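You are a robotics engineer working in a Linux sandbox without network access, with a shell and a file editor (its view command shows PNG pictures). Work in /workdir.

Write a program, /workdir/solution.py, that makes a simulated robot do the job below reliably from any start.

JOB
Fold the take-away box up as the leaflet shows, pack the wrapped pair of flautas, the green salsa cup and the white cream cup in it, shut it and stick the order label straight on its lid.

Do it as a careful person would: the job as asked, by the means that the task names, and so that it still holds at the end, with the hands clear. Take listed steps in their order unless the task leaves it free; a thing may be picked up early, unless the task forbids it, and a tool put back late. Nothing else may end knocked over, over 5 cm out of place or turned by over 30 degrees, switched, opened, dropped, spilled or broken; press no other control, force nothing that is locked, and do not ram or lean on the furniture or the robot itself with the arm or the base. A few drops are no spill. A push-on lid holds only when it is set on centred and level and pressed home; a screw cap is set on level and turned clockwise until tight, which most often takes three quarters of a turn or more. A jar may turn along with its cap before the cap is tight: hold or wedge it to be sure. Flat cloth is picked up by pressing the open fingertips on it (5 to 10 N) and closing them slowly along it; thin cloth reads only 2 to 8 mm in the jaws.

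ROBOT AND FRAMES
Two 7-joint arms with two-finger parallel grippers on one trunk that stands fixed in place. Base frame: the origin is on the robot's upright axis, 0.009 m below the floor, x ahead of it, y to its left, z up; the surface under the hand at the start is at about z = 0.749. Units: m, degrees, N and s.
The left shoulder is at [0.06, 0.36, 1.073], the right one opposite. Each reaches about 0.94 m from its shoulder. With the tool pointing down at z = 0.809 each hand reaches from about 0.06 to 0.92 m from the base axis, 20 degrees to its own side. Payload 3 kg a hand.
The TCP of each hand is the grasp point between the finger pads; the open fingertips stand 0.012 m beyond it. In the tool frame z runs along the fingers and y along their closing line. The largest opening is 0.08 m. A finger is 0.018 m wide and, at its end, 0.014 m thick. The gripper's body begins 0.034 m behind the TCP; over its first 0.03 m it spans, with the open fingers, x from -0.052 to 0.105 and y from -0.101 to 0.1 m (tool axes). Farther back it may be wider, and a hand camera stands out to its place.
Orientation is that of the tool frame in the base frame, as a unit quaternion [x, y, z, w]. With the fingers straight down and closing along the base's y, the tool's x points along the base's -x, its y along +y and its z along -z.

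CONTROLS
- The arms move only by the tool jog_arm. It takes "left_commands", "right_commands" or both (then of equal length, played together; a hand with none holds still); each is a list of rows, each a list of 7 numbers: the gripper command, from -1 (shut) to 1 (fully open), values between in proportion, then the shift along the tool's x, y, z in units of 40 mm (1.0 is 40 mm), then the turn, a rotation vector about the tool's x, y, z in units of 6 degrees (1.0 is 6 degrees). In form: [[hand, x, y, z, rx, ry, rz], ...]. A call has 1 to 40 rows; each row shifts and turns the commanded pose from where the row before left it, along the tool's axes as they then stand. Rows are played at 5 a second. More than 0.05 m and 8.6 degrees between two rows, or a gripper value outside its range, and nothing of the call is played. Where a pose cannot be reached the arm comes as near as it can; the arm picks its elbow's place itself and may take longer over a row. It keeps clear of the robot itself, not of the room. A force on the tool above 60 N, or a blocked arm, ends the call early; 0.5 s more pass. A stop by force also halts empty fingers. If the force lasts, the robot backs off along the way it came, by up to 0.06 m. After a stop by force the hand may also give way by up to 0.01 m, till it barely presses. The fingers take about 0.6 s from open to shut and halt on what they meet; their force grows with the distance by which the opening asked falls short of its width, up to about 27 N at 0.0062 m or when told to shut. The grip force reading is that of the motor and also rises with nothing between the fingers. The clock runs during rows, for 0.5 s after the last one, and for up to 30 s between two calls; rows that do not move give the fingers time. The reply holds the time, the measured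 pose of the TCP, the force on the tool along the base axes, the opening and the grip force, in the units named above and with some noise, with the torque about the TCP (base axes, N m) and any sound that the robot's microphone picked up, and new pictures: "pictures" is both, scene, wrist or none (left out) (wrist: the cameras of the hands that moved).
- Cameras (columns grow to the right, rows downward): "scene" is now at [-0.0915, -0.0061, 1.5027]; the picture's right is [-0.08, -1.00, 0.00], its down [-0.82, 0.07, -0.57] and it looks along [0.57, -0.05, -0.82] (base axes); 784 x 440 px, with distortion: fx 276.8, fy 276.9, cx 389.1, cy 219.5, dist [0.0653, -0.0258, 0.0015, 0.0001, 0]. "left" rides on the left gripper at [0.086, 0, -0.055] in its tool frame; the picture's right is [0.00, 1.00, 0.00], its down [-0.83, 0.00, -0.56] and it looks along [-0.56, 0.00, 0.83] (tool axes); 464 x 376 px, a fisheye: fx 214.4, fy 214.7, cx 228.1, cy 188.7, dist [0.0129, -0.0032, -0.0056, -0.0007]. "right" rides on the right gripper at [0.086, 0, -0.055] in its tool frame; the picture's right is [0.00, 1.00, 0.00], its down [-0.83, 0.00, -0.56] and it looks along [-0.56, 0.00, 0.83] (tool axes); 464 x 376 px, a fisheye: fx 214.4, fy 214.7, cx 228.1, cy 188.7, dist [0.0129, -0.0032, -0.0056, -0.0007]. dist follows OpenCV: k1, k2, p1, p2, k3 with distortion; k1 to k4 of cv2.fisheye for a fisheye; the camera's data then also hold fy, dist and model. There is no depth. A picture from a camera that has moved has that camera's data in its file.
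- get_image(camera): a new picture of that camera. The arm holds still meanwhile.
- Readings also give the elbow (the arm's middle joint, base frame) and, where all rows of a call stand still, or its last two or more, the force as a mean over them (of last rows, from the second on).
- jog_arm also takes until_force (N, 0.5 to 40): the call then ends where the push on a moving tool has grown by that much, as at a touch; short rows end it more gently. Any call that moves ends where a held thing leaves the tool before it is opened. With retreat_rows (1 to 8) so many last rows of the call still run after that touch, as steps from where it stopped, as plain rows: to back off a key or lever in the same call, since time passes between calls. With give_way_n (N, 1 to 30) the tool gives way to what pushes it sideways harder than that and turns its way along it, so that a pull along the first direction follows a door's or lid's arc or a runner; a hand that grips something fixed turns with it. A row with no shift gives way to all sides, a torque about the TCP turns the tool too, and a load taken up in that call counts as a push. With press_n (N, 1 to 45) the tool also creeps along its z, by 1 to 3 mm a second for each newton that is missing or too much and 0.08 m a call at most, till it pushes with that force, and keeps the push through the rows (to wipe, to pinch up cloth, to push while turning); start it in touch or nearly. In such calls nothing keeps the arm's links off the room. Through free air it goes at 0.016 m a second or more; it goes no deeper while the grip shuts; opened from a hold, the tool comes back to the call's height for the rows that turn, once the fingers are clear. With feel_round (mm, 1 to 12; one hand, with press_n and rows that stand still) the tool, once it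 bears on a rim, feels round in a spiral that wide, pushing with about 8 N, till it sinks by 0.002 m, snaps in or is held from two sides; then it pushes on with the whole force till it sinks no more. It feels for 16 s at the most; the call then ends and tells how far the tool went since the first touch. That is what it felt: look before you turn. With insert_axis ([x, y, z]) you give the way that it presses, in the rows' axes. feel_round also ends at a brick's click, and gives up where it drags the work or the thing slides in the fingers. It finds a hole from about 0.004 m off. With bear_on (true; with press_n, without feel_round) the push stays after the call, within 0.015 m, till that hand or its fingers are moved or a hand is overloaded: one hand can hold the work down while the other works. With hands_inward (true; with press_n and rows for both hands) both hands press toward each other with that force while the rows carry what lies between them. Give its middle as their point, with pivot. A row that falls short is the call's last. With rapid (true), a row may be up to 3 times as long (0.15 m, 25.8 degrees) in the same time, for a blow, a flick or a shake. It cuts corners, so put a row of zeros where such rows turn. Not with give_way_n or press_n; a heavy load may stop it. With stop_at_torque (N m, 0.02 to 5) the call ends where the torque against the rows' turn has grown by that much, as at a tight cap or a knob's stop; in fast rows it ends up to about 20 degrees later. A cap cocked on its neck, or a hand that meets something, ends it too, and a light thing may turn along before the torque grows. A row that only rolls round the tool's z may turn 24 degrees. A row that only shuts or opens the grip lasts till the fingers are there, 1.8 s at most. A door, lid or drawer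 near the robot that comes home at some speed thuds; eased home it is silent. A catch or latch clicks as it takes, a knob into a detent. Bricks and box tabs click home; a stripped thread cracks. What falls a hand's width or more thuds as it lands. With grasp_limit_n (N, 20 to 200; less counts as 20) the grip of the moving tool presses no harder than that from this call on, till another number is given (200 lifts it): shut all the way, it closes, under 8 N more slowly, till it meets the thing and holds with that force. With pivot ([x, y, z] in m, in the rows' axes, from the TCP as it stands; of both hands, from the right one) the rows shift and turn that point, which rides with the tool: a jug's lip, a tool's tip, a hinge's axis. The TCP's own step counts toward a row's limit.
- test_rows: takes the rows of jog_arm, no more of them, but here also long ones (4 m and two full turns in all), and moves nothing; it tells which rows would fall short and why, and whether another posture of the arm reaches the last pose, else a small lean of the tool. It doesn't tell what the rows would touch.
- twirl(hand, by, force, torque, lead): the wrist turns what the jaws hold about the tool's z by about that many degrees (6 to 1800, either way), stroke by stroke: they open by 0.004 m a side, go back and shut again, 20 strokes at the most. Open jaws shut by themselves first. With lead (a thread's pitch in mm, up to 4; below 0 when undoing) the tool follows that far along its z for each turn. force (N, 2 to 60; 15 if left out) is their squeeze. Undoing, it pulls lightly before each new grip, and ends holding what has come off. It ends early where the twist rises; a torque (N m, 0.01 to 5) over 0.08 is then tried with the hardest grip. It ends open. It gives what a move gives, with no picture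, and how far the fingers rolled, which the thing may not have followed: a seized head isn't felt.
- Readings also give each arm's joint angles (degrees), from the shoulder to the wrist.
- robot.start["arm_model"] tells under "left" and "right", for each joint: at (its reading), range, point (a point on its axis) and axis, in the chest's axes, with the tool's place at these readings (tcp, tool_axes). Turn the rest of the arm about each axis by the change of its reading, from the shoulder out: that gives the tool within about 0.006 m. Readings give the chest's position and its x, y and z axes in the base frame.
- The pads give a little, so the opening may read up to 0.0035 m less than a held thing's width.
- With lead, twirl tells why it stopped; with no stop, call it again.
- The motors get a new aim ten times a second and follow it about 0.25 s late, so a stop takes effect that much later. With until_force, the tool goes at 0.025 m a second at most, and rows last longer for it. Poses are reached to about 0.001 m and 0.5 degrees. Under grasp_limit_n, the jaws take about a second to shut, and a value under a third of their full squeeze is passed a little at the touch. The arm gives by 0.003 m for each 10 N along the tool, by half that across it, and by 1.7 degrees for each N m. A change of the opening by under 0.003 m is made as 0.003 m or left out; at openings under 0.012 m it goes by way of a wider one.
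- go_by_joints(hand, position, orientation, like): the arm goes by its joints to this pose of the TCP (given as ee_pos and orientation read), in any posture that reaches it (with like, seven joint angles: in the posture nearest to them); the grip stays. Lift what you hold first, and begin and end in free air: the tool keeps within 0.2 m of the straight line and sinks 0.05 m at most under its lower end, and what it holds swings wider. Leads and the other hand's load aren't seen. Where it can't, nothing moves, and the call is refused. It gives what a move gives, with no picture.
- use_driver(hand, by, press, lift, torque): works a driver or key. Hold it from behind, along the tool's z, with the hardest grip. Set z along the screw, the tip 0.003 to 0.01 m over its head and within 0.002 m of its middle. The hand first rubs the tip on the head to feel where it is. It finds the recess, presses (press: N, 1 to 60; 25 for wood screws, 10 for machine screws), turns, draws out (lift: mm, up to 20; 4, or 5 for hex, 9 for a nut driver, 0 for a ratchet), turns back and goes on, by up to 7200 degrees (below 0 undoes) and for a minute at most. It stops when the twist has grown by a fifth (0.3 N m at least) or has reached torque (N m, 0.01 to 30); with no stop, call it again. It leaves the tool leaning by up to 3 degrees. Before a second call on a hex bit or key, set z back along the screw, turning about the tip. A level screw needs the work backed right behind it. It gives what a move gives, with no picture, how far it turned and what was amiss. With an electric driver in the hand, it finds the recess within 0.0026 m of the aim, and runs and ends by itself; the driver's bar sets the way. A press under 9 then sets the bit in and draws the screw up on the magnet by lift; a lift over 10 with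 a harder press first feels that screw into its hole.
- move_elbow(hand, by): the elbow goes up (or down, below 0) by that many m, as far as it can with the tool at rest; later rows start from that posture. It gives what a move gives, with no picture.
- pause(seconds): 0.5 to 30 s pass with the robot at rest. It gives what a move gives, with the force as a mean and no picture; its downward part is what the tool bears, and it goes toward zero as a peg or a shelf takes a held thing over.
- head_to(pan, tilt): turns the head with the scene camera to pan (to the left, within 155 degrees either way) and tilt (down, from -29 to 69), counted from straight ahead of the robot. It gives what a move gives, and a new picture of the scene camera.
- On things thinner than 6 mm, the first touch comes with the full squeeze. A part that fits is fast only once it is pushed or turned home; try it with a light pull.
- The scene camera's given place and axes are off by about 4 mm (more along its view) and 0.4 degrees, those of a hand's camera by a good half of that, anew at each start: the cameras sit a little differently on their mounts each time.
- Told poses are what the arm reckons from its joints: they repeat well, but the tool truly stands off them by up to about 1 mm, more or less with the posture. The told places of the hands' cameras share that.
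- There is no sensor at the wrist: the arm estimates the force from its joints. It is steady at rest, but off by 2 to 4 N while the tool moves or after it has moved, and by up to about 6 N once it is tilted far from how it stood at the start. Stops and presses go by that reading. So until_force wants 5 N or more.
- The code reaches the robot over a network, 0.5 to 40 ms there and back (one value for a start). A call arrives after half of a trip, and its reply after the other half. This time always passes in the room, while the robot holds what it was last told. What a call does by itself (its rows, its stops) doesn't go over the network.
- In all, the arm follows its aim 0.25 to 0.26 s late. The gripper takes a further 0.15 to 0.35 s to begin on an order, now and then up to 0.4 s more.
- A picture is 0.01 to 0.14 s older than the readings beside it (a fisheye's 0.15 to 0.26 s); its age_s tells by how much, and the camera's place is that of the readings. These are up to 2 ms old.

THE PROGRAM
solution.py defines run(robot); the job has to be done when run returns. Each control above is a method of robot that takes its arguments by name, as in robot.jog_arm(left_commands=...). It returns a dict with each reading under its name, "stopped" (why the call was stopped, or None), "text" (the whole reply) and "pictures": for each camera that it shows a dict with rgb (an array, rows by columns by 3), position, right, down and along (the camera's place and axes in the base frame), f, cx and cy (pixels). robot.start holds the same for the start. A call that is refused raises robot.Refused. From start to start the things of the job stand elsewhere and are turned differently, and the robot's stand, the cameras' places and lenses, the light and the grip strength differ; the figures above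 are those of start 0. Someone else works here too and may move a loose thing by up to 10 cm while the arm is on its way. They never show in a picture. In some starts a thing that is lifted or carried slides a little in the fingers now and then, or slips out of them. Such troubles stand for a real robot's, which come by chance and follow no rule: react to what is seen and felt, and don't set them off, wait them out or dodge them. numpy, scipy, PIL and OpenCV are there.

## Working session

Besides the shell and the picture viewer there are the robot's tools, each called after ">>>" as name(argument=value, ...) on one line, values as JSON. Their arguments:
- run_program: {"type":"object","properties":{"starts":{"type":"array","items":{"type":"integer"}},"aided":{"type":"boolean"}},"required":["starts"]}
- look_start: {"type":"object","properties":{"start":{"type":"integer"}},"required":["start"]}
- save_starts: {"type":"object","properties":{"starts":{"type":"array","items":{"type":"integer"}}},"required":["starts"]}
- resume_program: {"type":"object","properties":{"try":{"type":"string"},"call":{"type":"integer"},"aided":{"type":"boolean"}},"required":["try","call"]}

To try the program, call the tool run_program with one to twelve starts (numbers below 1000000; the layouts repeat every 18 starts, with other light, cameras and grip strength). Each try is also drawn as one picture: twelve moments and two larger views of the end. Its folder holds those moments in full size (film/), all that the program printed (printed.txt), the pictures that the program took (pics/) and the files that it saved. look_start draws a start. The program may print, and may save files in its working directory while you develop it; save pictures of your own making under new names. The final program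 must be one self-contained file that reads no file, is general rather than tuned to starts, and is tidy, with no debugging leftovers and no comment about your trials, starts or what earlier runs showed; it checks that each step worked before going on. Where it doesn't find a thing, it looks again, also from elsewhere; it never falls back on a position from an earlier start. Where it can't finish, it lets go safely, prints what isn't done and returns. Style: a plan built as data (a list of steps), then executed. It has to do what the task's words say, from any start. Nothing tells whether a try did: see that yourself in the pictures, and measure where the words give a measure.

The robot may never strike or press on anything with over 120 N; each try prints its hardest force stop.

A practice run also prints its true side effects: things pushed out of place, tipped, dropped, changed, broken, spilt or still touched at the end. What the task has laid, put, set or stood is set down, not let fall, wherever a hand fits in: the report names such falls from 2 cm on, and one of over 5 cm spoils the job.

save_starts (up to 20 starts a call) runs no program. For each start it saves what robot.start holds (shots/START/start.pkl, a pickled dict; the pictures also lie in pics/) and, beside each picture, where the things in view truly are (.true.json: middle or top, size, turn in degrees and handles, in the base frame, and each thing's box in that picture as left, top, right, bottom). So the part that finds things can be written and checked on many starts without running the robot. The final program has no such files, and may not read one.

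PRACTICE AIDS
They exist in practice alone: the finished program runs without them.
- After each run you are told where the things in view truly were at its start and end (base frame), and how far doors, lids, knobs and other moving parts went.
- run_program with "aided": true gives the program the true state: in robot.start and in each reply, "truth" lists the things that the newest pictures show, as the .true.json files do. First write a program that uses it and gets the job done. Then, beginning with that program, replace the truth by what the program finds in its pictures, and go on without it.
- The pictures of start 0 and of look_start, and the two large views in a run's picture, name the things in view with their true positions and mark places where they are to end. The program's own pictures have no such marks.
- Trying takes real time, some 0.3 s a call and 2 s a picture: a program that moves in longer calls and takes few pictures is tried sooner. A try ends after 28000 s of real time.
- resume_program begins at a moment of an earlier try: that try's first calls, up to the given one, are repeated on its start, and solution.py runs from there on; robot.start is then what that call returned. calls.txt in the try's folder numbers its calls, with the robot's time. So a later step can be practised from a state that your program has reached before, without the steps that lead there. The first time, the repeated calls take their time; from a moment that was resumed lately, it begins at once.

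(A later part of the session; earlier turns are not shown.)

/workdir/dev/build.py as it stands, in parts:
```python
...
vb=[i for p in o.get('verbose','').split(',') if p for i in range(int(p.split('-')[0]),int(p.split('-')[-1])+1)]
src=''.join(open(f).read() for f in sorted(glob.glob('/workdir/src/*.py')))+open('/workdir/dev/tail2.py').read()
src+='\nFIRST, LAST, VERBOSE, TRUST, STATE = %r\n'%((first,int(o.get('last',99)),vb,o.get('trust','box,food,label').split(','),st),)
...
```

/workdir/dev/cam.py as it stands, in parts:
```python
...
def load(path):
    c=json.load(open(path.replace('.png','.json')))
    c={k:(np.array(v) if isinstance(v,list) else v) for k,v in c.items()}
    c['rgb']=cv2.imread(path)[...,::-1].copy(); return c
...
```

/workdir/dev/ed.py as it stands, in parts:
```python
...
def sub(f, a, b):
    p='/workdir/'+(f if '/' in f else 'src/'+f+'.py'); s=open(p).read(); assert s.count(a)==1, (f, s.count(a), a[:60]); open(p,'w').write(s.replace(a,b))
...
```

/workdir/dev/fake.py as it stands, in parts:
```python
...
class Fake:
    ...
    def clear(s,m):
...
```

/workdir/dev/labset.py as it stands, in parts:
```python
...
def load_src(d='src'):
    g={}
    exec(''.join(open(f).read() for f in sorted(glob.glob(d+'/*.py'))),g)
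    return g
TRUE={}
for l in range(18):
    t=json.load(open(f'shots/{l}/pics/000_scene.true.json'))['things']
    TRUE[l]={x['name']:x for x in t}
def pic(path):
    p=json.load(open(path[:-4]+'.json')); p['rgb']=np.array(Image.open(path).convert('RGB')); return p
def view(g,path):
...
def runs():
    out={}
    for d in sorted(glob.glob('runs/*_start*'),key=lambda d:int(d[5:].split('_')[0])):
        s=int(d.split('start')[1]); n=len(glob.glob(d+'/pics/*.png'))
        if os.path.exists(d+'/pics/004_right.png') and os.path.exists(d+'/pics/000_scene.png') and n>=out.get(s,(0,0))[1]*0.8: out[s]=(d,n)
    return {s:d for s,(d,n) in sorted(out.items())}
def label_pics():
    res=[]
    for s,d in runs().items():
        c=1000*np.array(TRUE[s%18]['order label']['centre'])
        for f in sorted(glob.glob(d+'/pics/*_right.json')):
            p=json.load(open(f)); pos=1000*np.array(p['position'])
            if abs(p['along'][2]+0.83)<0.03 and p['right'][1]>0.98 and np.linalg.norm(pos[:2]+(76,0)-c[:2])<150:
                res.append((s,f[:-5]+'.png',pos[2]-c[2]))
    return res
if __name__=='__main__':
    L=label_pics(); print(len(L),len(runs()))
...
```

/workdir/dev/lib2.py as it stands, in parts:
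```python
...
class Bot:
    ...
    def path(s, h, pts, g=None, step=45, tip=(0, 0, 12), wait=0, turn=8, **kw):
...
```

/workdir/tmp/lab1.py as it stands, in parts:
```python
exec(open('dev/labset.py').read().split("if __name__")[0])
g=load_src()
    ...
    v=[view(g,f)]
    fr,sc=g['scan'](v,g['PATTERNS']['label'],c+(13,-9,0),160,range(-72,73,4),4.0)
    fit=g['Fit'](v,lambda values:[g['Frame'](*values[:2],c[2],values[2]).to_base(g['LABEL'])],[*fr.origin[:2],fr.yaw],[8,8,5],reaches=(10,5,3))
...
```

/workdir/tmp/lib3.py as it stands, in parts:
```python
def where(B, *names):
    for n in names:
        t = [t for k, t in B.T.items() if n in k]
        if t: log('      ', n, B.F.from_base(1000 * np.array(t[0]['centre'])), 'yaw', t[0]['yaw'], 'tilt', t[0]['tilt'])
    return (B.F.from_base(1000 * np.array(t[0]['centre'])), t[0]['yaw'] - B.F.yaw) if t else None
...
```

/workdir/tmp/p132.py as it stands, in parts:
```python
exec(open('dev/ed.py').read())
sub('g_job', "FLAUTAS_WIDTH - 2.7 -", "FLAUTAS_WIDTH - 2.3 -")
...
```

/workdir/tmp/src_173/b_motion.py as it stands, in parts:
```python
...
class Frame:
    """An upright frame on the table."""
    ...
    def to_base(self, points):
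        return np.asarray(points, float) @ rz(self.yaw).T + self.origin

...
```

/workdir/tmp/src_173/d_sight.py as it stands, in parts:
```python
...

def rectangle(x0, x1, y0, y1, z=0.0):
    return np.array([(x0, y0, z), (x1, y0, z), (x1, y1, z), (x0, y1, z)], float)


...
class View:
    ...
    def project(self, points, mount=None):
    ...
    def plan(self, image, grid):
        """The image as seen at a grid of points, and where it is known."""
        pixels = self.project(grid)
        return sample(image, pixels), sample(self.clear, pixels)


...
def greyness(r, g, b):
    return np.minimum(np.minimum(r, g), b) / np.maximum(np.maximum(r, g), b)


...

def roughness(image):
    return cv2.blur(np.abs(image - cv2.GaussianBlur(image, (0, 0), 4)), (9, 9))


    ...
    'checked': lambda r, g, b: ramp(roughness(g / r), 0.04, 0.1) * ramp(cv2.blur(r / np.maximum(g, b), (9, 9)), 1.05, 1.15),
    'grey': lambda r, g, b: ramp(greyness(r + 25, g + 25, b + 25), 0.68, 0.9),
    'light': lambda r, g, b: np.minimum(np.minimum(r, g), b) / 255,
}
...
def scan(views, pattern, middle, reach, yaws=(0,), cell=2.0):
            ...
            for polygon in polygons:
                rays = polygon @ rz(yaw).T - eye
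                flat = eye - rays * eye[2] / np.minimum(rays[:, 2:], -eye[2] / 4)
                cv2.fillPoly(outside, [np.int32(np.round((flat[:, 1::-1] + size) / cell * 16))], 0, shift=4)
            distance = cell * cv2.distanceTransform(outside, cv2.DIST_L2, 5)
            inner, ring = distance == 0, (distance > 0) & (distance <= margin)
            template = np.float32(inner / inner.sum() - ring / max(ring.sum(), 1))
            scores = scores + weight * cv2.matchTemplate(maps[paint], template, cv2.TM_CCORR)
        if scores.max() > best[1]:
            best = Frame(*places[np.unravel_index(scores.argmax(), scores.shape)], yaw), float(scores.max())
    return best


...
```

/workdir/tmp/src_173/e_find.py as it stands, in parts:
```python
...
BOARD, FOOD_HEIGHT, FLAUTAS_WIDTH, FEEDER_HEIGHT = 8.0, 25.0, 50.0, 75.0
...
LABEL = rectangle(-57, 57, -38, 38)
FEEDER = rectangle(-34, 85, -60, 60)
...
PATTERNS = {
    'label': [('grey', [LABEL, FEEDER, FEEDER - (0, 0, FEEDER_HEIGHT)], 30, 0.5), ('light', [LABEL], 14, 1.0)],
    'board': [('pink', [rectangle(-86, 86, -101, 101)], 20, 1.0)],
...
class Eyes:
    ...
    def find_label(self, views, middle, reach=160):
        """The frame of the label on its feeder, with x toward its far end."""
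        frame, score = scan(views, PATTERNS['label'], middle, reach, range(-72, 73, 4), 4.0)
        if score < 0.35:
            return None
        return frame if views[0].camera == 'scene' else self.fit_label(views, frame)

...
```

```bash
cd /workdir && cat > tmp/lab2.py <<'EOF'
exec(open('dev/labset.py').read().split("if __name__")[0])
src=''.join(open(f).read() for f in sorted(glob.glob('src/*.py')))
src=src.replace("""        if scores.max() > best[1]:
            best = Frame(*places[""","""        LOG.append((yaw,places,scores))
        if scores.max() > best[1]:
            best = Frame(*places[""")
g={'LOG':[]}; exec(src,g)
ramp=g['ramp']; LABEL=g['LABEL']; FEEDER=g['FEEDER']; ALL=[LABEL,FEEDER,FEEDER-(0,0,75)]
g['PAINTS']['cool']=lambda r,gg,b: ramp(np.log((b+25)/(r+25)),-0.7,0.4)
g['PAINTS']['printed']=lambda r,gg,b: ramp(g['roughness'](np.log(gg+25)),0.01,0.06)
INNER=g['rectangle'](-48,48,-28,28)
P={'old':g['PATTERNS']['label'],
 'cool1':[('cool',ALL,30,1.0),('light',[LABEL],14,1.0)],
 'cool.7':[('cool',ALL,30,0.7),('light',[LABEL],14,1.0)],
 'mix':[('cool',ALL,30,0.6),('grey',ALL,30,0.15),('light',[LABEL],14,1.0)],
 'cool+pr':[('cool',ALL,30,0.8),('light',[LABEL],14,1.0),('printed',[INNER],0,0.15)],
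}
def test(items,reach,tag):
    res={k:[] for k in P}
    for s,f in items:
        t=TRUE[s%18]['order label']; c=1000*np.array(t['centre']); yaw=t['yaw']+90
        v=[view(g,f)]
        for k,p in P.items():
            g['LOG'].clear()
            fr,sc=g['scan'](v,p,c+(13,-9,0),reach,range(-72,73,4),4.0)
            false=max(np.where(np.linalg.norm(pl[...,:2]-c[:2],axis=-1)>90,S,-9).max() for _,pl,S in g['LOG'])
            res[k].append((sc,false,np.linalg.norm(fr.origin[:2]-c[:2]),abs(fr.yaw-yaw),s))
    for k,r in res.items():
        r=np.array(r)
        bad=r[(r[:,2]>(12 if tag=='hand' else 30))|(r[:,3]>(6 if tag=='hand' else 20))]
        print(tag,k,'true',np.round(np.percentile(r[:,0],[0,2,10,50]),2),'false',np.round(np.percentile(r[:,1],[50,90,100]),2),'margin',np.round(np.percentile(r[:,0]-r[:,1],[0,5,50]),2),'bad',[(int(x[4]),int(x[2]),int(x[3])) for x in bad])
test([(s,f) for s,f,h in label_pics()],160,'hand')
test([(s,d+'/pics/000_scene.png') for s,d in runs().items()],260,'scene')
EOF
time python tmp/lab2.py
```

```text
hand old true [0.21 0.25 0.51 0.74] false [0.18 0.25 0.35] margin [0.   0.07 0.57] bad [(59, 49, 9), (59, 38, 1), (119, 158, 32), (119, 147, 32), (119, 169, 84), (119, 119, 4), (119, 163, 32), (119, 155, 32), (119, 150, 32), (119, 169, 84), (119, 116, 8), (119, 167, 32)]
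hand cool1 true [0.42 0.44 0.54 0.65] false [0.19 0.25 0.35] margin [0.07 0.27 0.46] bad [(59, 28, 85)]
hand cool.7 true [0.36 0.38 0.47 0.56] false [0.16 0.21 0.31] margin [0.05 0.23 0.4 ] bad [(59, 28, 85)]
hand mix true [0.33 0.37 0.53 0.65] false [0.17 0.23 0.33] margin [0.02 0.21 0.48] bad [(59, 28, 85)]
hand cool+pr true [0.42 0.46 0.59 0.71] false [0.22 0.27 0.36] margin [0.09 0.27 0.49] bad [(59, 31, 85)]
scene old true [0.41 0.44 0.59 0.73] false [0.31 0.4  0.52] margin [0.   0.15 0.41] bad [(16, 260, 86), (56, 28, 78), (92, 25, 78)]
scene cool1 true [0.38 0.42 0.51 0.67] false [0.29 0.37 0.5 ] margin [0.   0.15 0.37] bad [(16, 260, 86), (56, 28, 70), (92, 25, 78)]
scene cool.7 true [0.35 0.39 0.44 0.59] false [0.28 0.35 0.46] margin [0.   0.13 0.31] bad [(16, 260, 86), (52, 237, 90), (56, 28, 70), (92, 25, 78)]
scene mix true [0.39 0.42 0.52 0.66] false [0.29 0.37 0.49] margin [0.   0.15 0.37] bad [(16, 260, 86), (56, 28, 70), (92, 25, 78)]
scene cool+pr true [0.44 0.51 0.6  0.74] false [0.35 0.42 0.54] margin [0.   0.16 0.4 ] bad [(16, 255, 86), (52, 23, 74), (56, 28, 70), (92, 25, 78)]
real	2m41.579s
user	2m40.371s
sys	0m0.679s
```

```bash
cd /workdir && cat > tmp/lab3.py <<'EOF'
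exec(open('dev/labset.py').read().split("if __name__")[0])
import cv2
g=load_src()
fs=['095_start59/pics/022','130_start52/pics/454','173_start111/pics/474','095_start56/pics/402','088_start16/pics/004','129_start42/pics/459']
W=np.zeros((376*2,464*3,3),np.uint8)
for i,f in enumerate(fs):
    f='runs/'+f+'_right.png'; s=int(f.split('start')[1].split('/')[0])
    t=TRUE[s%18]['order label']; c=1000*np.array(t['centre']); yaw=t['yaw']+90
    v=[view(g,f)]
    fit=g['Fit'](v,lambda values:[g['Frame'](*values[:2],c[2],values[2]).to_base(g['LABEL'])],[*c[:2],yaw],[8,8,5],reaches=(10,5,3))
    im=pic(f)['rgb'].copy()
    for p in v[0].project(g['Frame'](*fit.values[:2],c[2],fit.values[2]).to_base(g['rim'](g['LABEL'])[::3])): cv2.circle(im,tuple(np.int32(np.round(p)).tolist()),1,(255,0,0),-1)
    print(f,fit.share,np.round(fit.values-[*c[:2],yaw],1))
    W[376*(i//3):376*(i//3+1),464*(i%3):464*(i%3+1)]=im
Image.fromarray(W).save('tmp/v_lab3.png')
EOF
python tmp/lab3.py
```

```text
runs/095_start59/pics/022_right.png 1.0 [-0.9  2.4 -0.3]
runs/130_start52/pics/454_right.png 0.5178571428571429 [ 1.1  1.4 -0.2]
runs/173_start111/pics/474_right.png 0.48214285714285715 [-5.2  0.1 -0. ]
runs/095_start56/pics/402_right.png 0.5 [-2.6  1.1  0.1]
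runs/088_start16/pics/004_right.png 0.9642857142857143 [ 2.  -0.6  0. ]
runs/129_start42/pics/459_right.png 0.9821428571428571 [ 1.2 -0.3  0.5]
```

View /workdir/tmp/v_lab3.png

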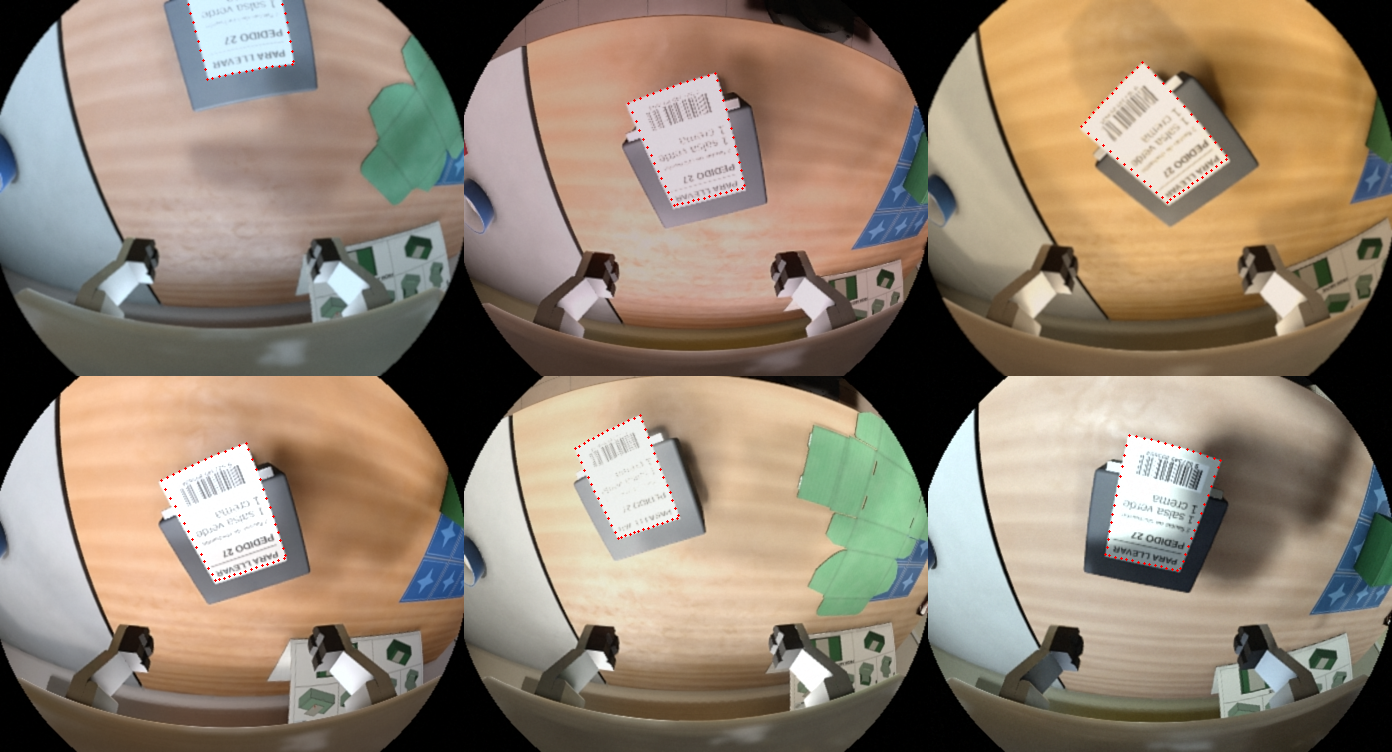

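```bash
cd /workdir && python - <<'EOF'
exec(open('dev/ed.py').read())
sub('e_find',"'label': [('grey', [LABEL, FEEDER, FEEDER - (0, 0, FEEDER_HEIGHT)], 30, 0.5)","'label': [('cool', [LABEL, FEEDER, FEEDER - (0, 0, FEEDER_HEIGHT)], 30, 1.0)")
sub('e_find',"""range(-72, 73, 4), 4.0)
        if score < 0.35:""","""range(-72, 73, 4), 4.0)
        if score < 0.32:""")
sub('d_sight',"    'grey': lambda r, g, b: ramp(greyness(r + 25, g + 25, b + 25), 0.68, 0.9),\n","    'cool': lambda r, g, b: ramp(np.log((b + 25) / (r + 25)), -0.7, 0.4),\n")
EOF
grep -n "greyness\|'grey'" src/*.py; sed -n '/# ---- the food/,/# ---- the lid/p' src/g_job.py
```

```text
src/d_sight.py:84:def greyness(r, g, b):
src/d_sight.py:103:    'white': lambda r, g, b: ramp(greyness(r, g, b), 0.72, 0.86) * ramp(g, 60, 200),
    # ---- the food

    def see_food(self, name, views, place, reach=190):
        """Finds a piece of food near a place, on the board or beside it."""
        eyes, table = self.eyes, self.eyes.box.origin[2]
        frame = eyes.find_food(views, name, (*place[:2], table + BOARD), reach)
        if frame and eyes.depth_on_board(frame.origin) < -15:
            frame = eyes.find_food(views, name, (*frame.origin[:2], table), 20)
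        eyes.food[name] = frame or eyes.food[name]
        return frame

    def see_packed(self, name, u, v):
        """Looks for a piece of food near that place in the box. Gives its place there."""
        eyes = self.eyes
        for aim in (upright(-10, 0, 115, 80, 90), upright(0, 0, 130, 80))[::1 if name == FLAUTAS else -1]:
            self.hand(LEFT)(aim, speed=150)
            frame = eyes.find_food(eyes.look('left'), name, eyes.box.to_base((u, v, CARD)), 50 if name == FLAUTAS else 28)
            if frame:
                return eyes.box.from_base(frame.origin)
        raise Trouble(f'no {name} to be seen in the box')

    def note_packed(self, name, u, v):
        self.see_packed(name, u, v)
        del self.eyes.food[name]
        self.slips = 0

    def grip_yaw(self, name):
        food = self.eyes.food
        if name == FLAUTAS:
            return wrap(food[name].yaw + 60, 180) - 60
        others = np.array([frame.origin for other, frame in food.items() if other != name] + [self.eyes.box.origin])

        def room(yaw):
            fingers = Frame(*food[name].origin, yaw).to_base([(0, -50, 0), (0, 50, 0)])
            return min(np.linalg.norm(fingers[:, None] - others, axis=2).min(), 65) - abs(yaw + 30) / 20

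        return max(range(-120, 61, 10), key=room)

    def hover_over(self, name, opening):
        """Comes down over a piece of food, following it if it is moved. Gives the views of it where it lies."""
        def all_food(views, place):
            return {other: self.see_food(other, views, place) for other in eyes.food}[name]

        eyes, heights, views = self.eyes, [110, 40], []
        places = [eyes.food[name].origin, eyes.box.to_base((0, 200, 0)), *round_about(eyes.board.mean(0))]
        self.search(LEFT, places, 190, all_food, name)
        for _ in range(8):
            old = eyes.food[name]
            self.hand(LEFT, Frame(*old.origin, self.grip_yaw(name)))(upright(0, 0, heights[0], opening), speed=140)
            views += eyes.look('left')
            new = self.see_food(name, views[-1:], old.origin, 130)
            need(new, f'the {name} is no longer to be seen')
            moved = np.linalg.norm(new.origin - old.origin) + abs(wrap(new.yaw - old.yaw, 180)) / 2
            views = views if moved < 5 else views[-1:]
            heights = heights[1:] if moved < (20 if heights[0] > 50 else 5) else heights
            if not heights:
                return views
        raise Trouble(f'the {name} does not lie still')

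    def grip_frame(self, name):
        """A frame under a piece of food, turned as the hovering hand is."""
        return Frame(*self.eyes.food[name].origin, lean_and_yaw(self.arms.aim[LEFT].attitude, LEFT)[1])

    def reach_round(self, spot, width):
        """Lowers the open fingers on both sides of a piece of food."""
        hand = self.hand(LEFT, spot)
        hand(upright(0, 0, 36, width + 17), speed=100, wait=1)
        need(not hand(upright(0, 0, 8, width + 17), speed=25, until_force=8), 'a finger landed on something')
        return hand

    def draw_flautas_clear(self):
        """Draws the flautas away from cups that leave a finger no room at their middle. Tells whether it did."""
        def room(along):
            return np.hypot(np.maximum(np.abs(cups[:, 0] - along) - 9, 0), np.abs(cups[:, 1]) - 48).min()

        middle = self.grip_frame(FLAUTAS)
        cups = middle.from_base([self.eyes.food[name].origin for name in (SALSA, CREAM)])
        nearest = min(cups, key=np.linalg.norm)[1]
        way = nearest - 90 * np.sign(nearest)
        if room(0) > 35 or self.eyes.depth_on_board(middle.to_base((0, way, 0))) < 20:
            return False
        along = max(range(-50, 51, 2), key=lambda along: min(room(along), 38) - abs(along) / 50)
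        hand = self.reach_round(Frame(*middle.to_base((along, 0, 0)), middle.yaw), FLAUTAS_WIDTH)
        hand(upright(0, 0, 8, FLAUTAS_WIDTH + 5), wait=2)
        hand(upright(0, -way, 8, FLAUTAS_WIDTH + 5), speed=25)
        hand(upright(0, -way, 8, FLAUTAS_WIDTH + 17), wait=2)
        hand(upright(0, -way, 80, FLAUTAS_WIDTH + 17), speed=80)
        return True

    def close_softly(self, hand, aim):
        """Closes the left hand to about the aim's opening, without a hard squeeze. Gives the opening that was asked.

        The jaws go by whole millimetres from where they stand, and shut hard on a thing if their step ends short of
        the opening asked. So the widest order that still makes them take a step is found first, in free air.
        """
        start, extra = self.arms.width(LEFT), 0.2
        for more in (0.32, 0.16, 0.08, 0.04, 0.02):
            hand(aim.but(opening=start - 6 + extra + more))
            extra += more * (self.arms.width(LEFT) < start - 5.5)
            hand(aim.but(opening=start))
        opening = start - round(start - aim.opening) + extra - 0.03
        hand(aim.but(opening=opening), wait=4)
        return opening

    def pick_flautas(self):
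        """The soft flautas are gripped no tighter than it takes to feel them."""
        self.hover_over(FLAUTAS, 70)
        if self.draw_flautas_clear():
            self.hover_over(FLAUTAS, 70)
        spot = self.grip_frame(FLAUTAS)
        hand = self.reach_round(spot, FLAUTAS_WIDTH)
        for tighter in range(7):
            grip = self.close_softly(hand, upright(0, 0, 8, FLAUTAS_WIDTH - 2.3 - min(self.slips, 2) / 2 - tighter))
            if self.arms.squeeze(LEFT) > 1.2:
                break
            hand(upright(0, 0, 8, FLAUTAS_WIDTH + 17), wait=2)
        else:
            raise Trouble('the flautas were not felt')
        self.load = Load(grip, spot)
        hand(upright(0, 0, 20, grip), speed=30)
        hand(upright(0, 0, 100, grip), speed=100)

    def pick_cup(self, name):
        """The thin cup is not squeezed: the fingers close round its narrow foot, and it hangs by its rim."""
        self.cup_width = width = self.eyes.measure_cup(self.hover_over(name, 80), self.eyes.food[name])
        spot = self.grip_frame(name)
        hand = self.reach_round(spot, width)
        hand(upright(0, 0, -10, width + 17), speed=10, until_force=6)
        spot.origin[2] = self.arms.measured(LEFT).place[2]
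        grip = self.close_softly(hand, upright(0, 0, 1, width - 2.9 - min(self.slips, 2)))
        self.load = Load(grip, spot)
        hand(upright(0, 0, 9, grip), speed=20)
        hand(upright(0, 0, 105, grip), speed=100)
        if self.eyes.find_food(self.eyes.look('left'), name, spot.origin, 15):
            hand(upright(0, 0, 36, grip), speed=100)
            hand(upright(0, 0, 36, 80), wait=3)
            self.load, self.slips = None, self.slips + 1
            raise Trouble(f'the {name} did not come along')

    def pack_flautas(self):
        """Lays the flautas midway between the side walls, since the lid's wings have to pass their ends."""
        def held(u, v, z):
            return Aim((u, v, z), rz(90) @ rx(-8), grip)

        if not self.load:
            self.pick_flautas()
        eyes, hand, grip = self.eyes, self.hand(LEFT), self.load.grip
        hand(held(-30, -170, 115), held(-20, 0, 110), speed=150)
        need(not self.box_moved([RIGHT]), 'the box has been moved')
        slip = eyes.find_held_flautas(eyes.look('left'), Frame(*eyes.box.to_base((-20, 0, 115)), eyes.box.yaw))
        if slip is None:
            self.load, self.slips = None, self.slips + 1
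            raise Trouble('the flautas are not in the fingers')
        hand(held(0, slip, 72), held(0, slip, 38), speed=60)
        hand(held(0, slip, 26), speed=20)
        self.load = None
        hand(held(0, slip, 26).but(opening=FLAUTAS_WIDTH + 8), wait=4)
        hand(held(-4, slip, 80).but(opening=FLAUTAS_WIDTH + 8), speed=80)
        self.note_packed(FLAUTAS, 0, 0)

    def push_flautas(self):
        """A finger pushes the flautas to the back wall, while the right hand holds the box down."""
        left, right = self.hand(LEFT), self.hand(RIGHT)
        self.stand_by(RIGHT, ASIDE)
        self.see_box([RIGHT])
        v = -np.clip(self.see_packed(FLAUTAS, 0, 0)[1], -20, 30)
        right(on_side_wall(130).but((0, -70, 0)), on_side_wall(80))
        right(on_side_wall(56), speed=15, until_force=8)
        right(self.here(RIGHT).but((0, 0, -2)), wait=1)
        left(upright(-90, v, 90, 80, 90), speed=120)
        left(upright(-90, v, 30, 80, 90), speed=70)
        left(upright(-90, v, 20, 80, 90), upright(-46, v, 20, 80, 90), speed=30)
        left(upright(-56, v, 20, 80, 90), upright(-56, v, 100, 80, 90), speed=80)
        self.stand_by(RIGHT, on_side_wall(90), on_side_wall(130).but((0, -70, 0)), ASIDE)
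        self.see_box([RIGHT])
        need(self.see_packed(FLAUTAS, 20, 0)[0] > 24, 'the flautas leave no room for the cups')
        left(upright(-30, -200, 150, 80, 90))

    def pack_cup(self, name, side):
        """Sets a cup down on that side of the box. The hand leans a little, so that its palm clears the wall."""
        def leaning(z, lean, opening):
            return Aim((-24, -34 * side, z), rx(-lean * side), opening)

        if not self.load:
            self.pick_cup(name)
        hand, width, grip = self.hand(LEFT), self.cup_width, self.load.grip
        hand(upright(-30, -200, 108, grip), upright(-24, -30 * side, 100, grip), speed=150)
        need(not self.box_moved([RIGHT]), 'the box has been moved')
        hand(upright(-24, -30 * side, 40, grip), speed=60)
        hand(leaning(12.5, 9, grip), speed=20, until_force=8)
        z = self.here(LEFT).place[2]
        need(z < 20, f'something is in the way of the {name}')
        self.load = None
        hand(leaning(z, 9, width + 7), wait=4)
        hand(leaning(z - 2.3, 10, width + 7), speed=20)  # the lower finger dips clear of the rim
        hand(leaning(z - 2.3, 10, width + 14), wait=2)
        hand(leaning(z, 10, width + 14).but(back=5), wait=40)  # a rim that still hangs on a finger gets time to slide off
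        hand(leaning(z, 10, width + 14).but(back=28), speed=10)
        hand(self.here(LEFT).but((0, 0, 60)), speed=100)
        self.note_packed(name, -24, 32 * side)
        hand(upright(-30, -200, 150, 80))

    def push_salsa(self):
        """The fingers push the salsa cup on to the right, to make room for the other cup."""
        hand, end = self.hand(LEFT), 61 - self.cup_width
        start = -self.see_packed(SALSA, -24, -40)[1] - 57
        hand(upright(-24, start, 100, 13), upright(-24, start, 40, 13), speed=80, wait=1)
        need(not hand(upright(-24, start, 22, 13), speed=25, until_force=8), 'there is no room beside the salsa cup')
        hand(upright(-24, end, 22, 13), speed=35)
        hand(upright(-24, end - 12, 22, 13), upright(-24, end - 12, 100, 13), speed=60)
        need(self.see_packed(SALSA, -24, -50)[1] < -44, 'the salsa cup leaves no room for the other one')
        hand(upright(-30, -200, 150, 80))

    # ---- the label

    def take_label(self):
        """Peels the label off its feeder, holds it over the lid and sees how it hangs in the fingers."""
        eyes, shown = self.eyes, round_label((-35, -60, 120))
        eyes.label = self.search(RIGHT, round_about(eyes.label.origin), FEEDER_HEIGHT + 110, eyes.find_label, 'label')
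        hand, corner = self.hand(RIGHT, eyes.label), round_label((-48, -26, 0), 32, opening=40)
        hand(Aim((-80, -50, 35), rx(30), 40), corner.but((-5, -30, 0)), speed=150)
        hand(corner, speed=50)
        hand(corner.but(opening=0), wait=6)
        hand(corner.but((52, 0, 112), opening=0), speed=40)
        self.box_moved([LEFT])
        self.move({RIGHT: [round_label((0, -240, 190), 15), shown.but((0, 0, 65))], LEFT: [OVER_LID]}, speed=120)
        self.hand(RIGHT)(shown, speed=50)
        self.hand(LEFT)(upright(75, 30, 150, 80, 170), speed=120)
        grip = Frame(*eyes.box.to_base(shown.place), eyes.box.yaw)
        hang = eyes.find_held_label(eyes.look('left'), grip)
        need(hang, 'the label is not in the fingers')
        self.label_slip = grip.from_base(hang.origin)[0], hang.yaw - grip.yaw

    def lay_label(self):
        """The label's drooping far end is set on the lid and pinned there, then the right fingers slide off it."""
        def held(u, roll, opening=0):
            return round_label((u - ahead, -59.5 - abs(turn), 110), 0, roll, opening).turned(rz(turn), (-41, -60, 0))

        def pin(z):
            return upright(47, 36, z, 36, 170)

        left, right = self.hand(LEFT), self.hand(RIGHT)
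        ahead, askew = self.label_slip
        turn = -askew - 1.4  # the sagging label turns to the left as it lies down
        right(held(-41, 0), held(-41, 6), held(-41, 12), held(-41, 18), held(-38, 18), speed=30)
        left(pin(100), speed=80)
        left(pin(72), speed=40)
        left(pin(63), speed=15, wait=3)
        right(held(-38, 18, 24), wait=4)
        right(held(-82, 18, 24), speed=20)
        right(held(-95, 10, 24).but((0, -60, 55)), ASIDE, speed=150)
        left(pin(72), speed=10)
        self.see_laid_label()

    def see_laid_label(self):
        eyes = self.eyes
        for aim in (upright(0, 20, 150, 80, 180), upright(0, 20, 150, 80, 90), upright(0, 20, 150, 80)):
            self.hand(LEFT)(aim, speed=120)
            self.see_box(NAME, 'lid')
            eyes.label = eyes.fit_label(eyes.look('left'), Frame(*eyes.box.to_base((0, -36, LID_TOP)), eyes.box.yaw))
            if eyes.label:
                return
        raise Trouble('the label is not on the lid')

    def press_label(self):
        """Dabs the label down along its middle, then along its edges."""
        eyes, hand = self.eyes, self.hand(LEFT)
        u0, v0, _ = eyes.box.from_base(eyes.label.origin)
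        for opening, places in ((0, (47, 28, 9, -9, -28, -47)), (36, (-47, -28, -9, 9, 28, 47, -35))):
            hand(upright(u0 + places[0], -v0, 90, opening), speed=150)
            for u in places:
                hand(upright(u0 + u, -v0, 76, opening), speed=80)
                hand(upright(u0 + u, -v0, 61 + u / 40, opening), speed=20, wait=1)
                hand(upright(u0 + u, -v0, 76, opening), speed=20)
        hand(upright(0, -40, 150, 80), speed=120)
        self.see_laid_label()
        need(abs(eyes.label.yaw - eyes.box.yaw) < 6, 'the label is not straight')
```

```bash
cd /workdir && diff -r tmp/src_173 src | grep -v pycache; cat > tmp/cast1.py <<'EOF'
exec(open('dev/labset.py').read().split("if __name__")[0])
g=load_src()
N={'flautas':'wrapped pair of flautas','salsa cup':'green salsa cup','cream cup':'white cream cup','board':'pink prep board'}
# spread of the natural casts: colour of the label's white in the right camera
cast=[]
for s,d in runs().items():
    t=TRUE[s%18]['order label']; c=1000*np.array(t['centre'])
    v=view(g,d+'/pics/004_right.png')
    if np.linalg.norm(v.position[:2]+(76,0)-c[:2])>150: continue
    col,k=v.plan(v.rgb,g['level_grid'](c,25,2.0)); col=np.percentile(col.reshape(-1,3),75,axis=0)
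    cast.append((np.log(col[2]/col[0]),np.log(col[1]/np.sqrt(col[0]*col[2])),col[1],s))
cast=np.array(cast)
for i,n in enumerate(('b/r','g','level')): print(n,np.round(np.percentile(cast[:,i],[0,5,25,50,75,95,100]),2))
print([(int(r[3]),round(r[0],2)) for r in cast[np.argsort(cast[:,0])][[0,1,2,-3,-2,-1]]])
_pic=pic
for tag,gain in (('as is',(1,1,1)),('blue',(0.93,1,1.07)),('red',(1.07,1,0.93)),('green',(0.97,1.03,0.97)),('magenta',(1.03,0.97,1.03))):
    def pic(path):
        p=_pic(path); p['rgb']=np.clip(p['rgb']*np.array(gain),0,255); return p
    res={k:[] for k in N}
    for s,d in runs().items():
        if not os.path.exists(d+'/pics/003_left.png'): continue
        v=[view(g,d+'/pics/003_left.png')]
        b=1000*np.array(TRUE[s%18][N['board']]['centre'])+(0,0,4)
        if np.linalg.norm(v[0].position[:2]+(76,0)-b[:2])>130: continue
        for k,n in N.items():
            c=1000*np.array(TRUE[s%18][n]['centre'])
            if k=='board': fr,sc=g['scan'](v,g['PATTERNS'][k],b,160,range(-90,90,6),5.0)
            else: fr,sc=g['scan'](v,g['PATTERNS'][k],b+(0,0,15 if k=='flautas' else 25),190,range(-90,90,6) if k=='flautas' else (0,))
            res[k].append((sc,np.linalg.norm(fr.origin[:2]-c[:2]),s))
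    for k,r in res.items():
        r=np.array(r); bad=r[(r[:,1]>(25 if k=='board' else 12))|(r[:,0]<0.35)]
        print(tag,k,len(r),np.round(np.percentile(r[:,0],[0,3,10,50]),2),'bad',[(int(x[2]),round(float(x[0]),2),int(x[1])) for x in bad])
EOF
time python tmp/cast1.py
```

```text
diff -r tmp/src_173/d_sight.py src/d_sight.py
106c106
<     'grey': lambda r, g, b: ramp(greyness(r + 25, g + 25, b + 25), 0.68, 0.9),
---
>     'cool': lambda r, g, b: ramp(np.log((b + 25) / (r + 25)), -0.7, 0.4),
diff -r tmp/src_173/e_find.py src/e_find.py
11c11
<     'label': [('grey', [LABEL, FEEDER, FEEDER - (0, 0, FEEDER_HEIGHT)], 30, 0.5), ('light', [LABEL], 14, 1.0)],
---
>     'label': [('cool', [LABEL, FEEDER, FEEDER - (0, 0, FEEDER_HEIGHT)], 30, 1.0), ('light', [LABEL], 14, 1.0)],
166c166
<         if score < 0.35:
---
>         if score < 0.32:
b/r [-0.17 -0.09 -0.04 -0.01  0.01  0.06  0.17]
g [-0.05 -0.03 -0.    0.01  0.02  0.05  0.09]
level [189.83 208.92 231.8  243.31 253.43 254.69 254.87]
[(71, np.float64(-0.17)), (63, np.float64(-0.13)), (66, np.float64(-0.1)), (59, np.float64(0.1)), (32, np.float64(0.11)), (119, np.float64(0.17))]Traceback (most recent call last):
  File "/workdir/tmp/cast1.py", line 23, in <module>
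    b=1000*np.array(TRUE[s%18][N['board']]['centre'])+(0,0,4)
                    ~~~~~~~~~~^^^^^^^^^^^^
KeyError: 'pink prep board'

real	0m2.131s
user	0m1.949s
sys	0m0.225s
```

```bash
cd /workdir && python - <<'EOF'
s=open('dev/labset.py').read()
s=s.replace("""    t=json.load(open(f'shots/{l}/pics/000_scene.true.json'))['things']
    TRUE[l]={x['name']:x for x in t}""","""    TRUE[l]={x['name']:x for k in (l,l+18,l+36) for f in glob.glob(f'shots/{k}/pics/*.true.json') for x in json.load(open(f))['things']}""")
open('dev/labset.py','w').write(s)
s=open('tmp/cast1.py').read()
s=s.replace("        v=[view(g,d+'/pics/003_left.png')]\n","        if not all(n in TRUE[s%18] for n in N.values()): continue\n        v=[view(g,d+'/pics/003_left.png')]\n")
s=s.replace("_pic=pic\n","_pic=pic\nprint('missing',[(l,[k for k in TRUE[l] if 'box' not in k]) for l in range(18) if not all(n in TRUE[l] for n in N.values())])\n")
open('tmp/cast1.py','w').write(s)
EOF
time python tmp/cast1.py | tail -n +5
```

```text
missing []
as is flautas 118 [0.29 0.59 0.63 0.71] bad [(78, 0.29, 5)]
as is salsa cup 118 [0.49 0.57 0.61 0.74] bad []
as is cream cup 118 [0.32 0.41 0.54 0.77] bad [(49, 0.39, 197), (67, 0.32, 2)]
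as is board 118 [0.32 0.54 0.65 0.87] bad [(78, 0.32, 7)]
blue flautas 118 [0.19 0.43 0.57 0.69] bad [(78, 0.19, 75)]
blue salsa cup 118 [0.45 0.48 0.55 0.69] bad []
blue cream cup 118 [0.39 0.5  0.6  0.75] bad []
blue board 118 [0.19 0.36 0.54 0.85] bad [(16, 0.19, 5), (44, 0.25, 10), (60, 0.35, 11), (78, 0.24, 11)]
red flautas 118 [0.36 0.52 0.58 0.7 ] bad []
red salsa cup 118 [0.36 0.51 0.54 0.69] bad []
red cream cup 118 [0.19 0.26 0.34 0.66] bad [(7, 0.28, 2), (25, 0.28, 0), (41, 0.33, 0), (46, 0.33, 1), (49, 0.4, 197), (59, 0.32, 82), (61, 0.19, 4), (67, 0.2, 224), (71, 0.33, 2), (77, 0.31, 2), (96, 0.33, 1), (97, 0.24, 2), (113, 0.34, 0), (121, 0.21, 1), (124, 0.44, 79)]
red board 118 [0.32 0.48 0.63 0.87] bad [(22, 0.47, 161), (78, 0.32, 7), (91, 0.32, 5), (98, 0.35, 7)]
green flautas 118 [0.23 0.51 0.59 0.7 ] bad [(78, 0.23, 5)]
green salsa cup 118 [0.56 0.61 0.65 0.77] bad []
green cream cup 118 [0.37 0.46 0.59 0.76] bad [(49, 0.37, 197)]
green board 118 [0.09 0.2  0.49 0.75] bad [(16, 0.09, 7), (31, 0.29, 5), (44, 0.28, 10), (78, 0.24, 11), (85, 0.17, 7), (91, 0.1, 60), (94, 0.22, 5), (98, 0.1, 86), (112, 0.36, 26)]
magenta flautas 118 [0.3  0.61 0.63 0.71] bad [(78, 0.3, 5)]
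magenta salsa cup 118 [0.39 0.48 0.54 0.66] bad []
magenta cream cup 118 [0.22 0.34 0.44 0.72] bad [(25, 0.34, 0), (49, 0.43, 78), (61, 0.26, 4), (67, 0.22, 2), (97, 0.33, 2), (121, 0.27, 1), (124, 0.44, 79)]
magenta board 118 [0.34 0.38 0.44 0.87] bad [(0, 0.45, 174), (6, 0.41, 41), (8, 0.34, 5), (22, 0.47, 167), (42, 0.38, 99), (49, 0.42, 56), (58, 0.44, 167), (59, 0.39, 170), (67, 0.44, 49), (80, 0.35, 55), (96, 0.41, 98)]
real	1m13.401s
user	1m12.562s
sys	0m0.360s
```

```bash
cd /workdir && cat > tmp/cast2.py <<'EOF'
exec(open('dev/labset.py').read().split("if __name__")[0])
R=runs()
W=np.zeros((376*2,464*3,3),np.uint8)
for i,s in enumerate((78,49,67,16,22,124)):
    W[376*(i//3):376*(i//3+1),464*(i%3):464*(i%3+1)]=pic(R[s]+'/pics/003_left.png')['rgb']
Image.fromarray(W).save('tmp/v_cast2.png')
EOF
python tmp/cast2.py
```

```text
(no output)
```

View /workdir/tmp/v_cast2.png

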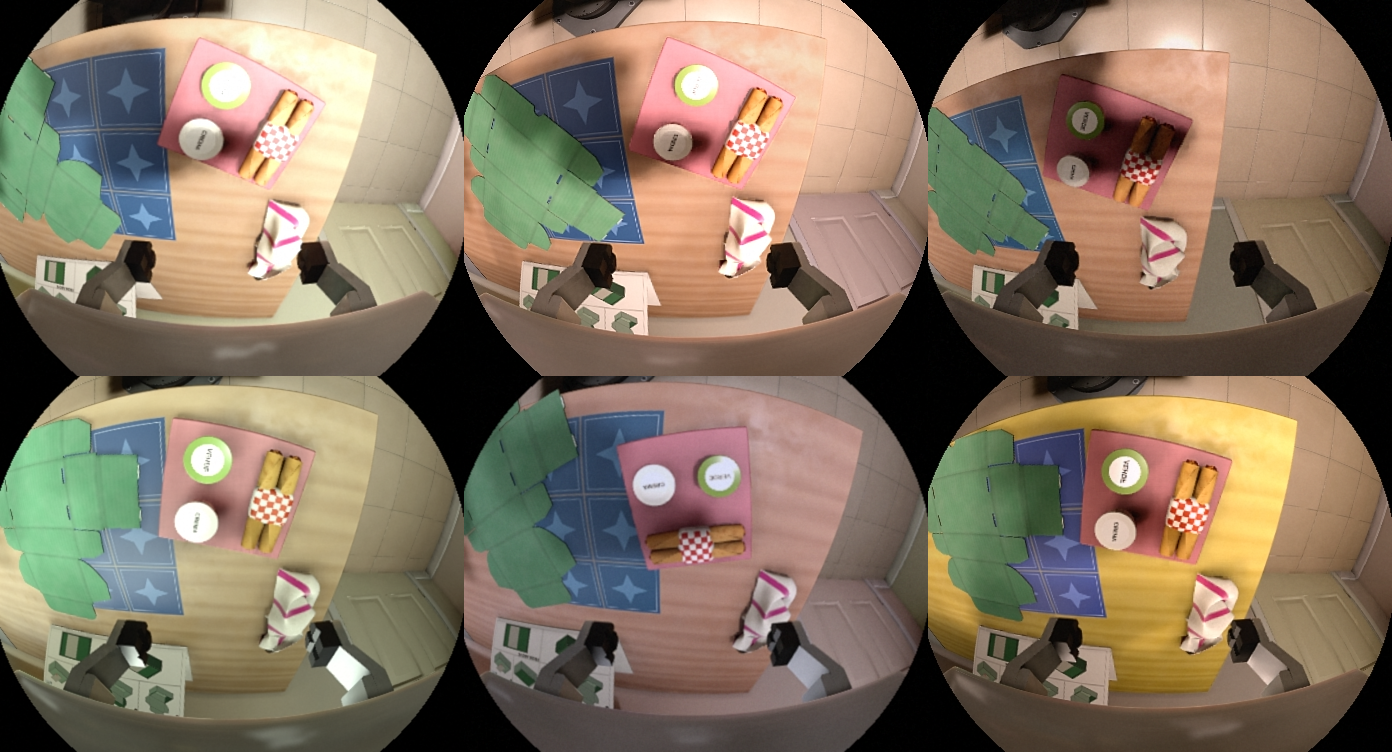

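```bash
cd /workdir && cat > dev/foodset.py <<'EOF'
exec(open('dev/labset.py').read().split("if __name__")[0])
import pickle
g=load_src()
N={'flautas':'wrapped pair of flautas','salsa cup':'green salsa cup','cream cup':'white cream cup'}
M=np.array([[0,1,0],[-0.83,0,-0.56],[-0.56,0,0.83]]).T; M/=np.linalg.norm(M,axis=0)
def tool(p):
    R=np.array([p['right'],p['down'],p['along']]).T@M.T
    return 1000*np.array(p['position'])-R@np.array([86,0,-55])+12*R[:,2],R
items=[]   # start, file, name, kind, middle(base of food), yaw
for s,d in runs().items():
    T=TRUE[s%18]; table=1000*T['pink prep board']['foot_top_z'][0]
    fs=[(f[:-5]+'.png',*tool(json.load(open(f)))) for f in sorted(glob.glob(d+'/pics/*_left.json'))]
    fs=[x for x in fs if x[2][2,2]<-0.995]
    for k,n in N.items():
        c=1000*np.array(T[n]['centre']); c[2]=table+8; yaw=T[n]['yaw']
        for f,t,R in fs[:2]:
            if f.endswith('003_left.png') and np.linalg.norm(t[:2]-c[:2])<190: items.append((s,f,k,'far',c,yaw))
        near=[i for i,(f,t,R) in enumerate(fs) if np.linalg.norm(t[:2]-c[:2])<9 and t[2]-table<135]
        hs=[round(fs[i][1][2]-c[2]) for i in near]
        if len(near)>=2 and near[1]==near[0]+1 and abs(hs[0]-110)<6 and abs(hs[1]-40)<6:
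            i=near[0]
            if fs[i-1][1][2]-table>170: items.append((s,fs[i-1][0],k,'search',c,yaw))
            items.append((s,fs[i][0],k,'h110',c,yaw))
            nxt=fs[i+2][1] if i+2<len(fs) else None
            if nxt is not None and (k=='flautas' or np.linalg.norm(nxt[:2]-c[:2])<9): items.append((s,fs[i+1][0],k,'h40',c,yaw))
            if k!='flautas' and len(near)==3 and abs(hs[2]-105)<8:
                items.append((s,fs[near[2]][0],k,'gone',c,yaw))
                if near[2]+1<len(fs):
                    f,t,R=fs[near[2]+1]
                    if abs(t[2]-table-130)<6:
                        by=np.degrees(np.arctan2(-R[1,0],-R[0,0]))
                        items.append((s,f,k,'box',g['Frame'](*t[:2],table,by).to_base((-24,-32 if k=='salsa cup' else 32,3)),0))
pickle.dump(items,open('tmp/foodset.pkl','wb'))
import collections
print(sorted(collections.Counter((x[2],x[3]) for x in items).items()))
res=collections.defaultdict(list)
for s,f,k,kind,c,yaw in items:
    reach={'far':190,'search':190,'h110':130,'h40':130,'gone':15,'box':28}[kind]
    fr,sc=g['scan']([view(g,f)],g['PATTERNS'][k],c+(0,0,15 if k=='flautas' else 25),reach,range(-90,90,6) if k=='flautas' else (0,))
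    res[k,kind].append((sc,np.linalg.norm(fr.origin[:2]-c[:2]),s))
for k,r in sorted(res.items()):
    r=np.array(r); bad=r[r[:,0]>0.15] if k[1]=='gone' else r[r[:,0]<0.28] if k[1]=='box' else r[(r[:,1]>12)|(r[:,0]<0.4)]
    print(k,len(r),np.round(np.percentile(r[:,0],[0,3,10,50,100]),2),[(int(x[2]),round(float(x[0]),2),int(x[1])) for x in bad])
EOF
time python dev/foodset.py
```

```text
[(('cream cup', 'box'), 109), (('cream cup', 'far'), 118), (('cream cup', 'gone'), 109), (('cream cup', 'h110'), 113), (('cream cup', 'h40'), 109), (('cream cup', 'search'), 113), (('flautas', 'far'), 118), (('flautas', 'h110'), 115), (('flautas', 'h40'), 115), (('flautas', 'search'), 115), (('salsa cup', 'box'), 107), (('salsa cup', 'far'), 118), (('salsa cup', 'gone'), 109), (('salsa cup', 'h110'), 114), (('salsa cup', 'h40'), 111), (('salsa cup', 'search'), 114)]
('cream cup', 'box') 109 [0.51 0.54 0.67 0.82 0.98] []
('cream cup', 'far') 118 [0.32 0.4  0.54 0.77 0.86] [(49, 0.39, 196), (61, 0.37, 2), (67, 0.32, 2), (121, 0.37, 2)]
('cream cup', 'gone') 109 [0.01 0.01 0.01 0.02 0.06] []
('cream cup', 'h110') 113 [0.58 0.62 0.7  0.8  0.92] []
('cream cup', 'h40') 109 [0.39 0.45 0.51 0.68 0.86] [(25, 0.39, 0), (46, 0.4, 4)]
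('cream cup', 'search') 113 [0.51 0.6  0.69 0.78 0.9 ] []
('flautas', 'far') 118 [0.3  0.58 0.61 0.71 0.77] [(78, 0.3, 4)]
('flautas', 'h110') 115 [0.59 0.66 0.71 0.74 0.79] []
('flautas', 'h40') 115 [0.58 0.61 0.64 0.69 0.73] [(4, 0.64, 32), (32, 0.7, 28), (51, 0.59, 42), (57, 0.67, 30), (95, 0.6, 31), (113, 0.61, 30)]
('flautas', 'search') 115 [0.52 0.62 0.66 0.72 0.78] []
('salsa cup', 'box') 107 [0.26 0.32 0.41 0.56 0.79] [(25, 0.26, 22)]
('salsa cup', 'far') 118 [0.49 0.58 0.62 0.74 0.98] []
('salsa cup', 'gone') 109 [0.01 0.01 0.02 0.03 0.07] []
('salsa cup', 'h110') 114 [0.67 0.7  0.73 0.86 1.05] []
('salsa cup', 'h40') 111 [0.14 0.5  0.56 0.7  0.97] [(17, 0.14, 98), (48, 0.23, 50)]
('salsa cup', 'search') 114 [0.58 0.64 0.69 0.84 1.03] []
real	1m7.622s
user	0m54.026s
sys	0m7.423s
```

```bash
cd /workdir && cat > tmp/cast3.py <<'EOF'
exec(open('dev/labset.py').read().split("if __name__")[0])
import pickle
g=load_src()
items=pickle.load(open('tmp/foodset.pkl','rb'))
sel=[x[1] for x in items if (x[0],x[2],x[3]) in ((17,'salsa cup','h40'),(48,'salsa cup','h40'),(25,'cream cup','h40'))]
r=[]
for s,f,k,kind,c,yaw in items:
    if k=='salsa cup' and kind=='box':
        fr,sc=g['scan']([view(g,f)],g['PATTERNS'][k],c+(0,0,25),28); r.append((sc,s,f))
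r.sort(); print([(round(a,2),b) for a,b,c in r[:10]])
sel+=[x[2] for x in r[:3]]
print(sel)
W=np.zeros((376*2,464*3,3),np.uint8)
for i,f in enumerate(sel): W[376*(i//3):376*(i//3+1),464*(i%3):464*(i%3+1)]=pic(f)['rgb']
Image.fromarray(W).save('tmp/v_cast3.png')
EOF
python tmp/cast3.py
```

```text
[(0.26, 25), (0.29, 92), (0.3, 86), (0.32, 108), (0.34, 84), (0.36, 58), (0.37, 75), (0.37, 54), (0.39, 88), (0.4, 26)]
['runs/088_start17/pics/284_left.png', 'runs/116_start25/pics/350_left.png', 'runs/129_start48/pics/319_left.png', 'runs/116_start25/pics/340_left.png', 'runs/144_start92/pics/362_left.png', 'runs/144_start86/pics/360_left.png']
```

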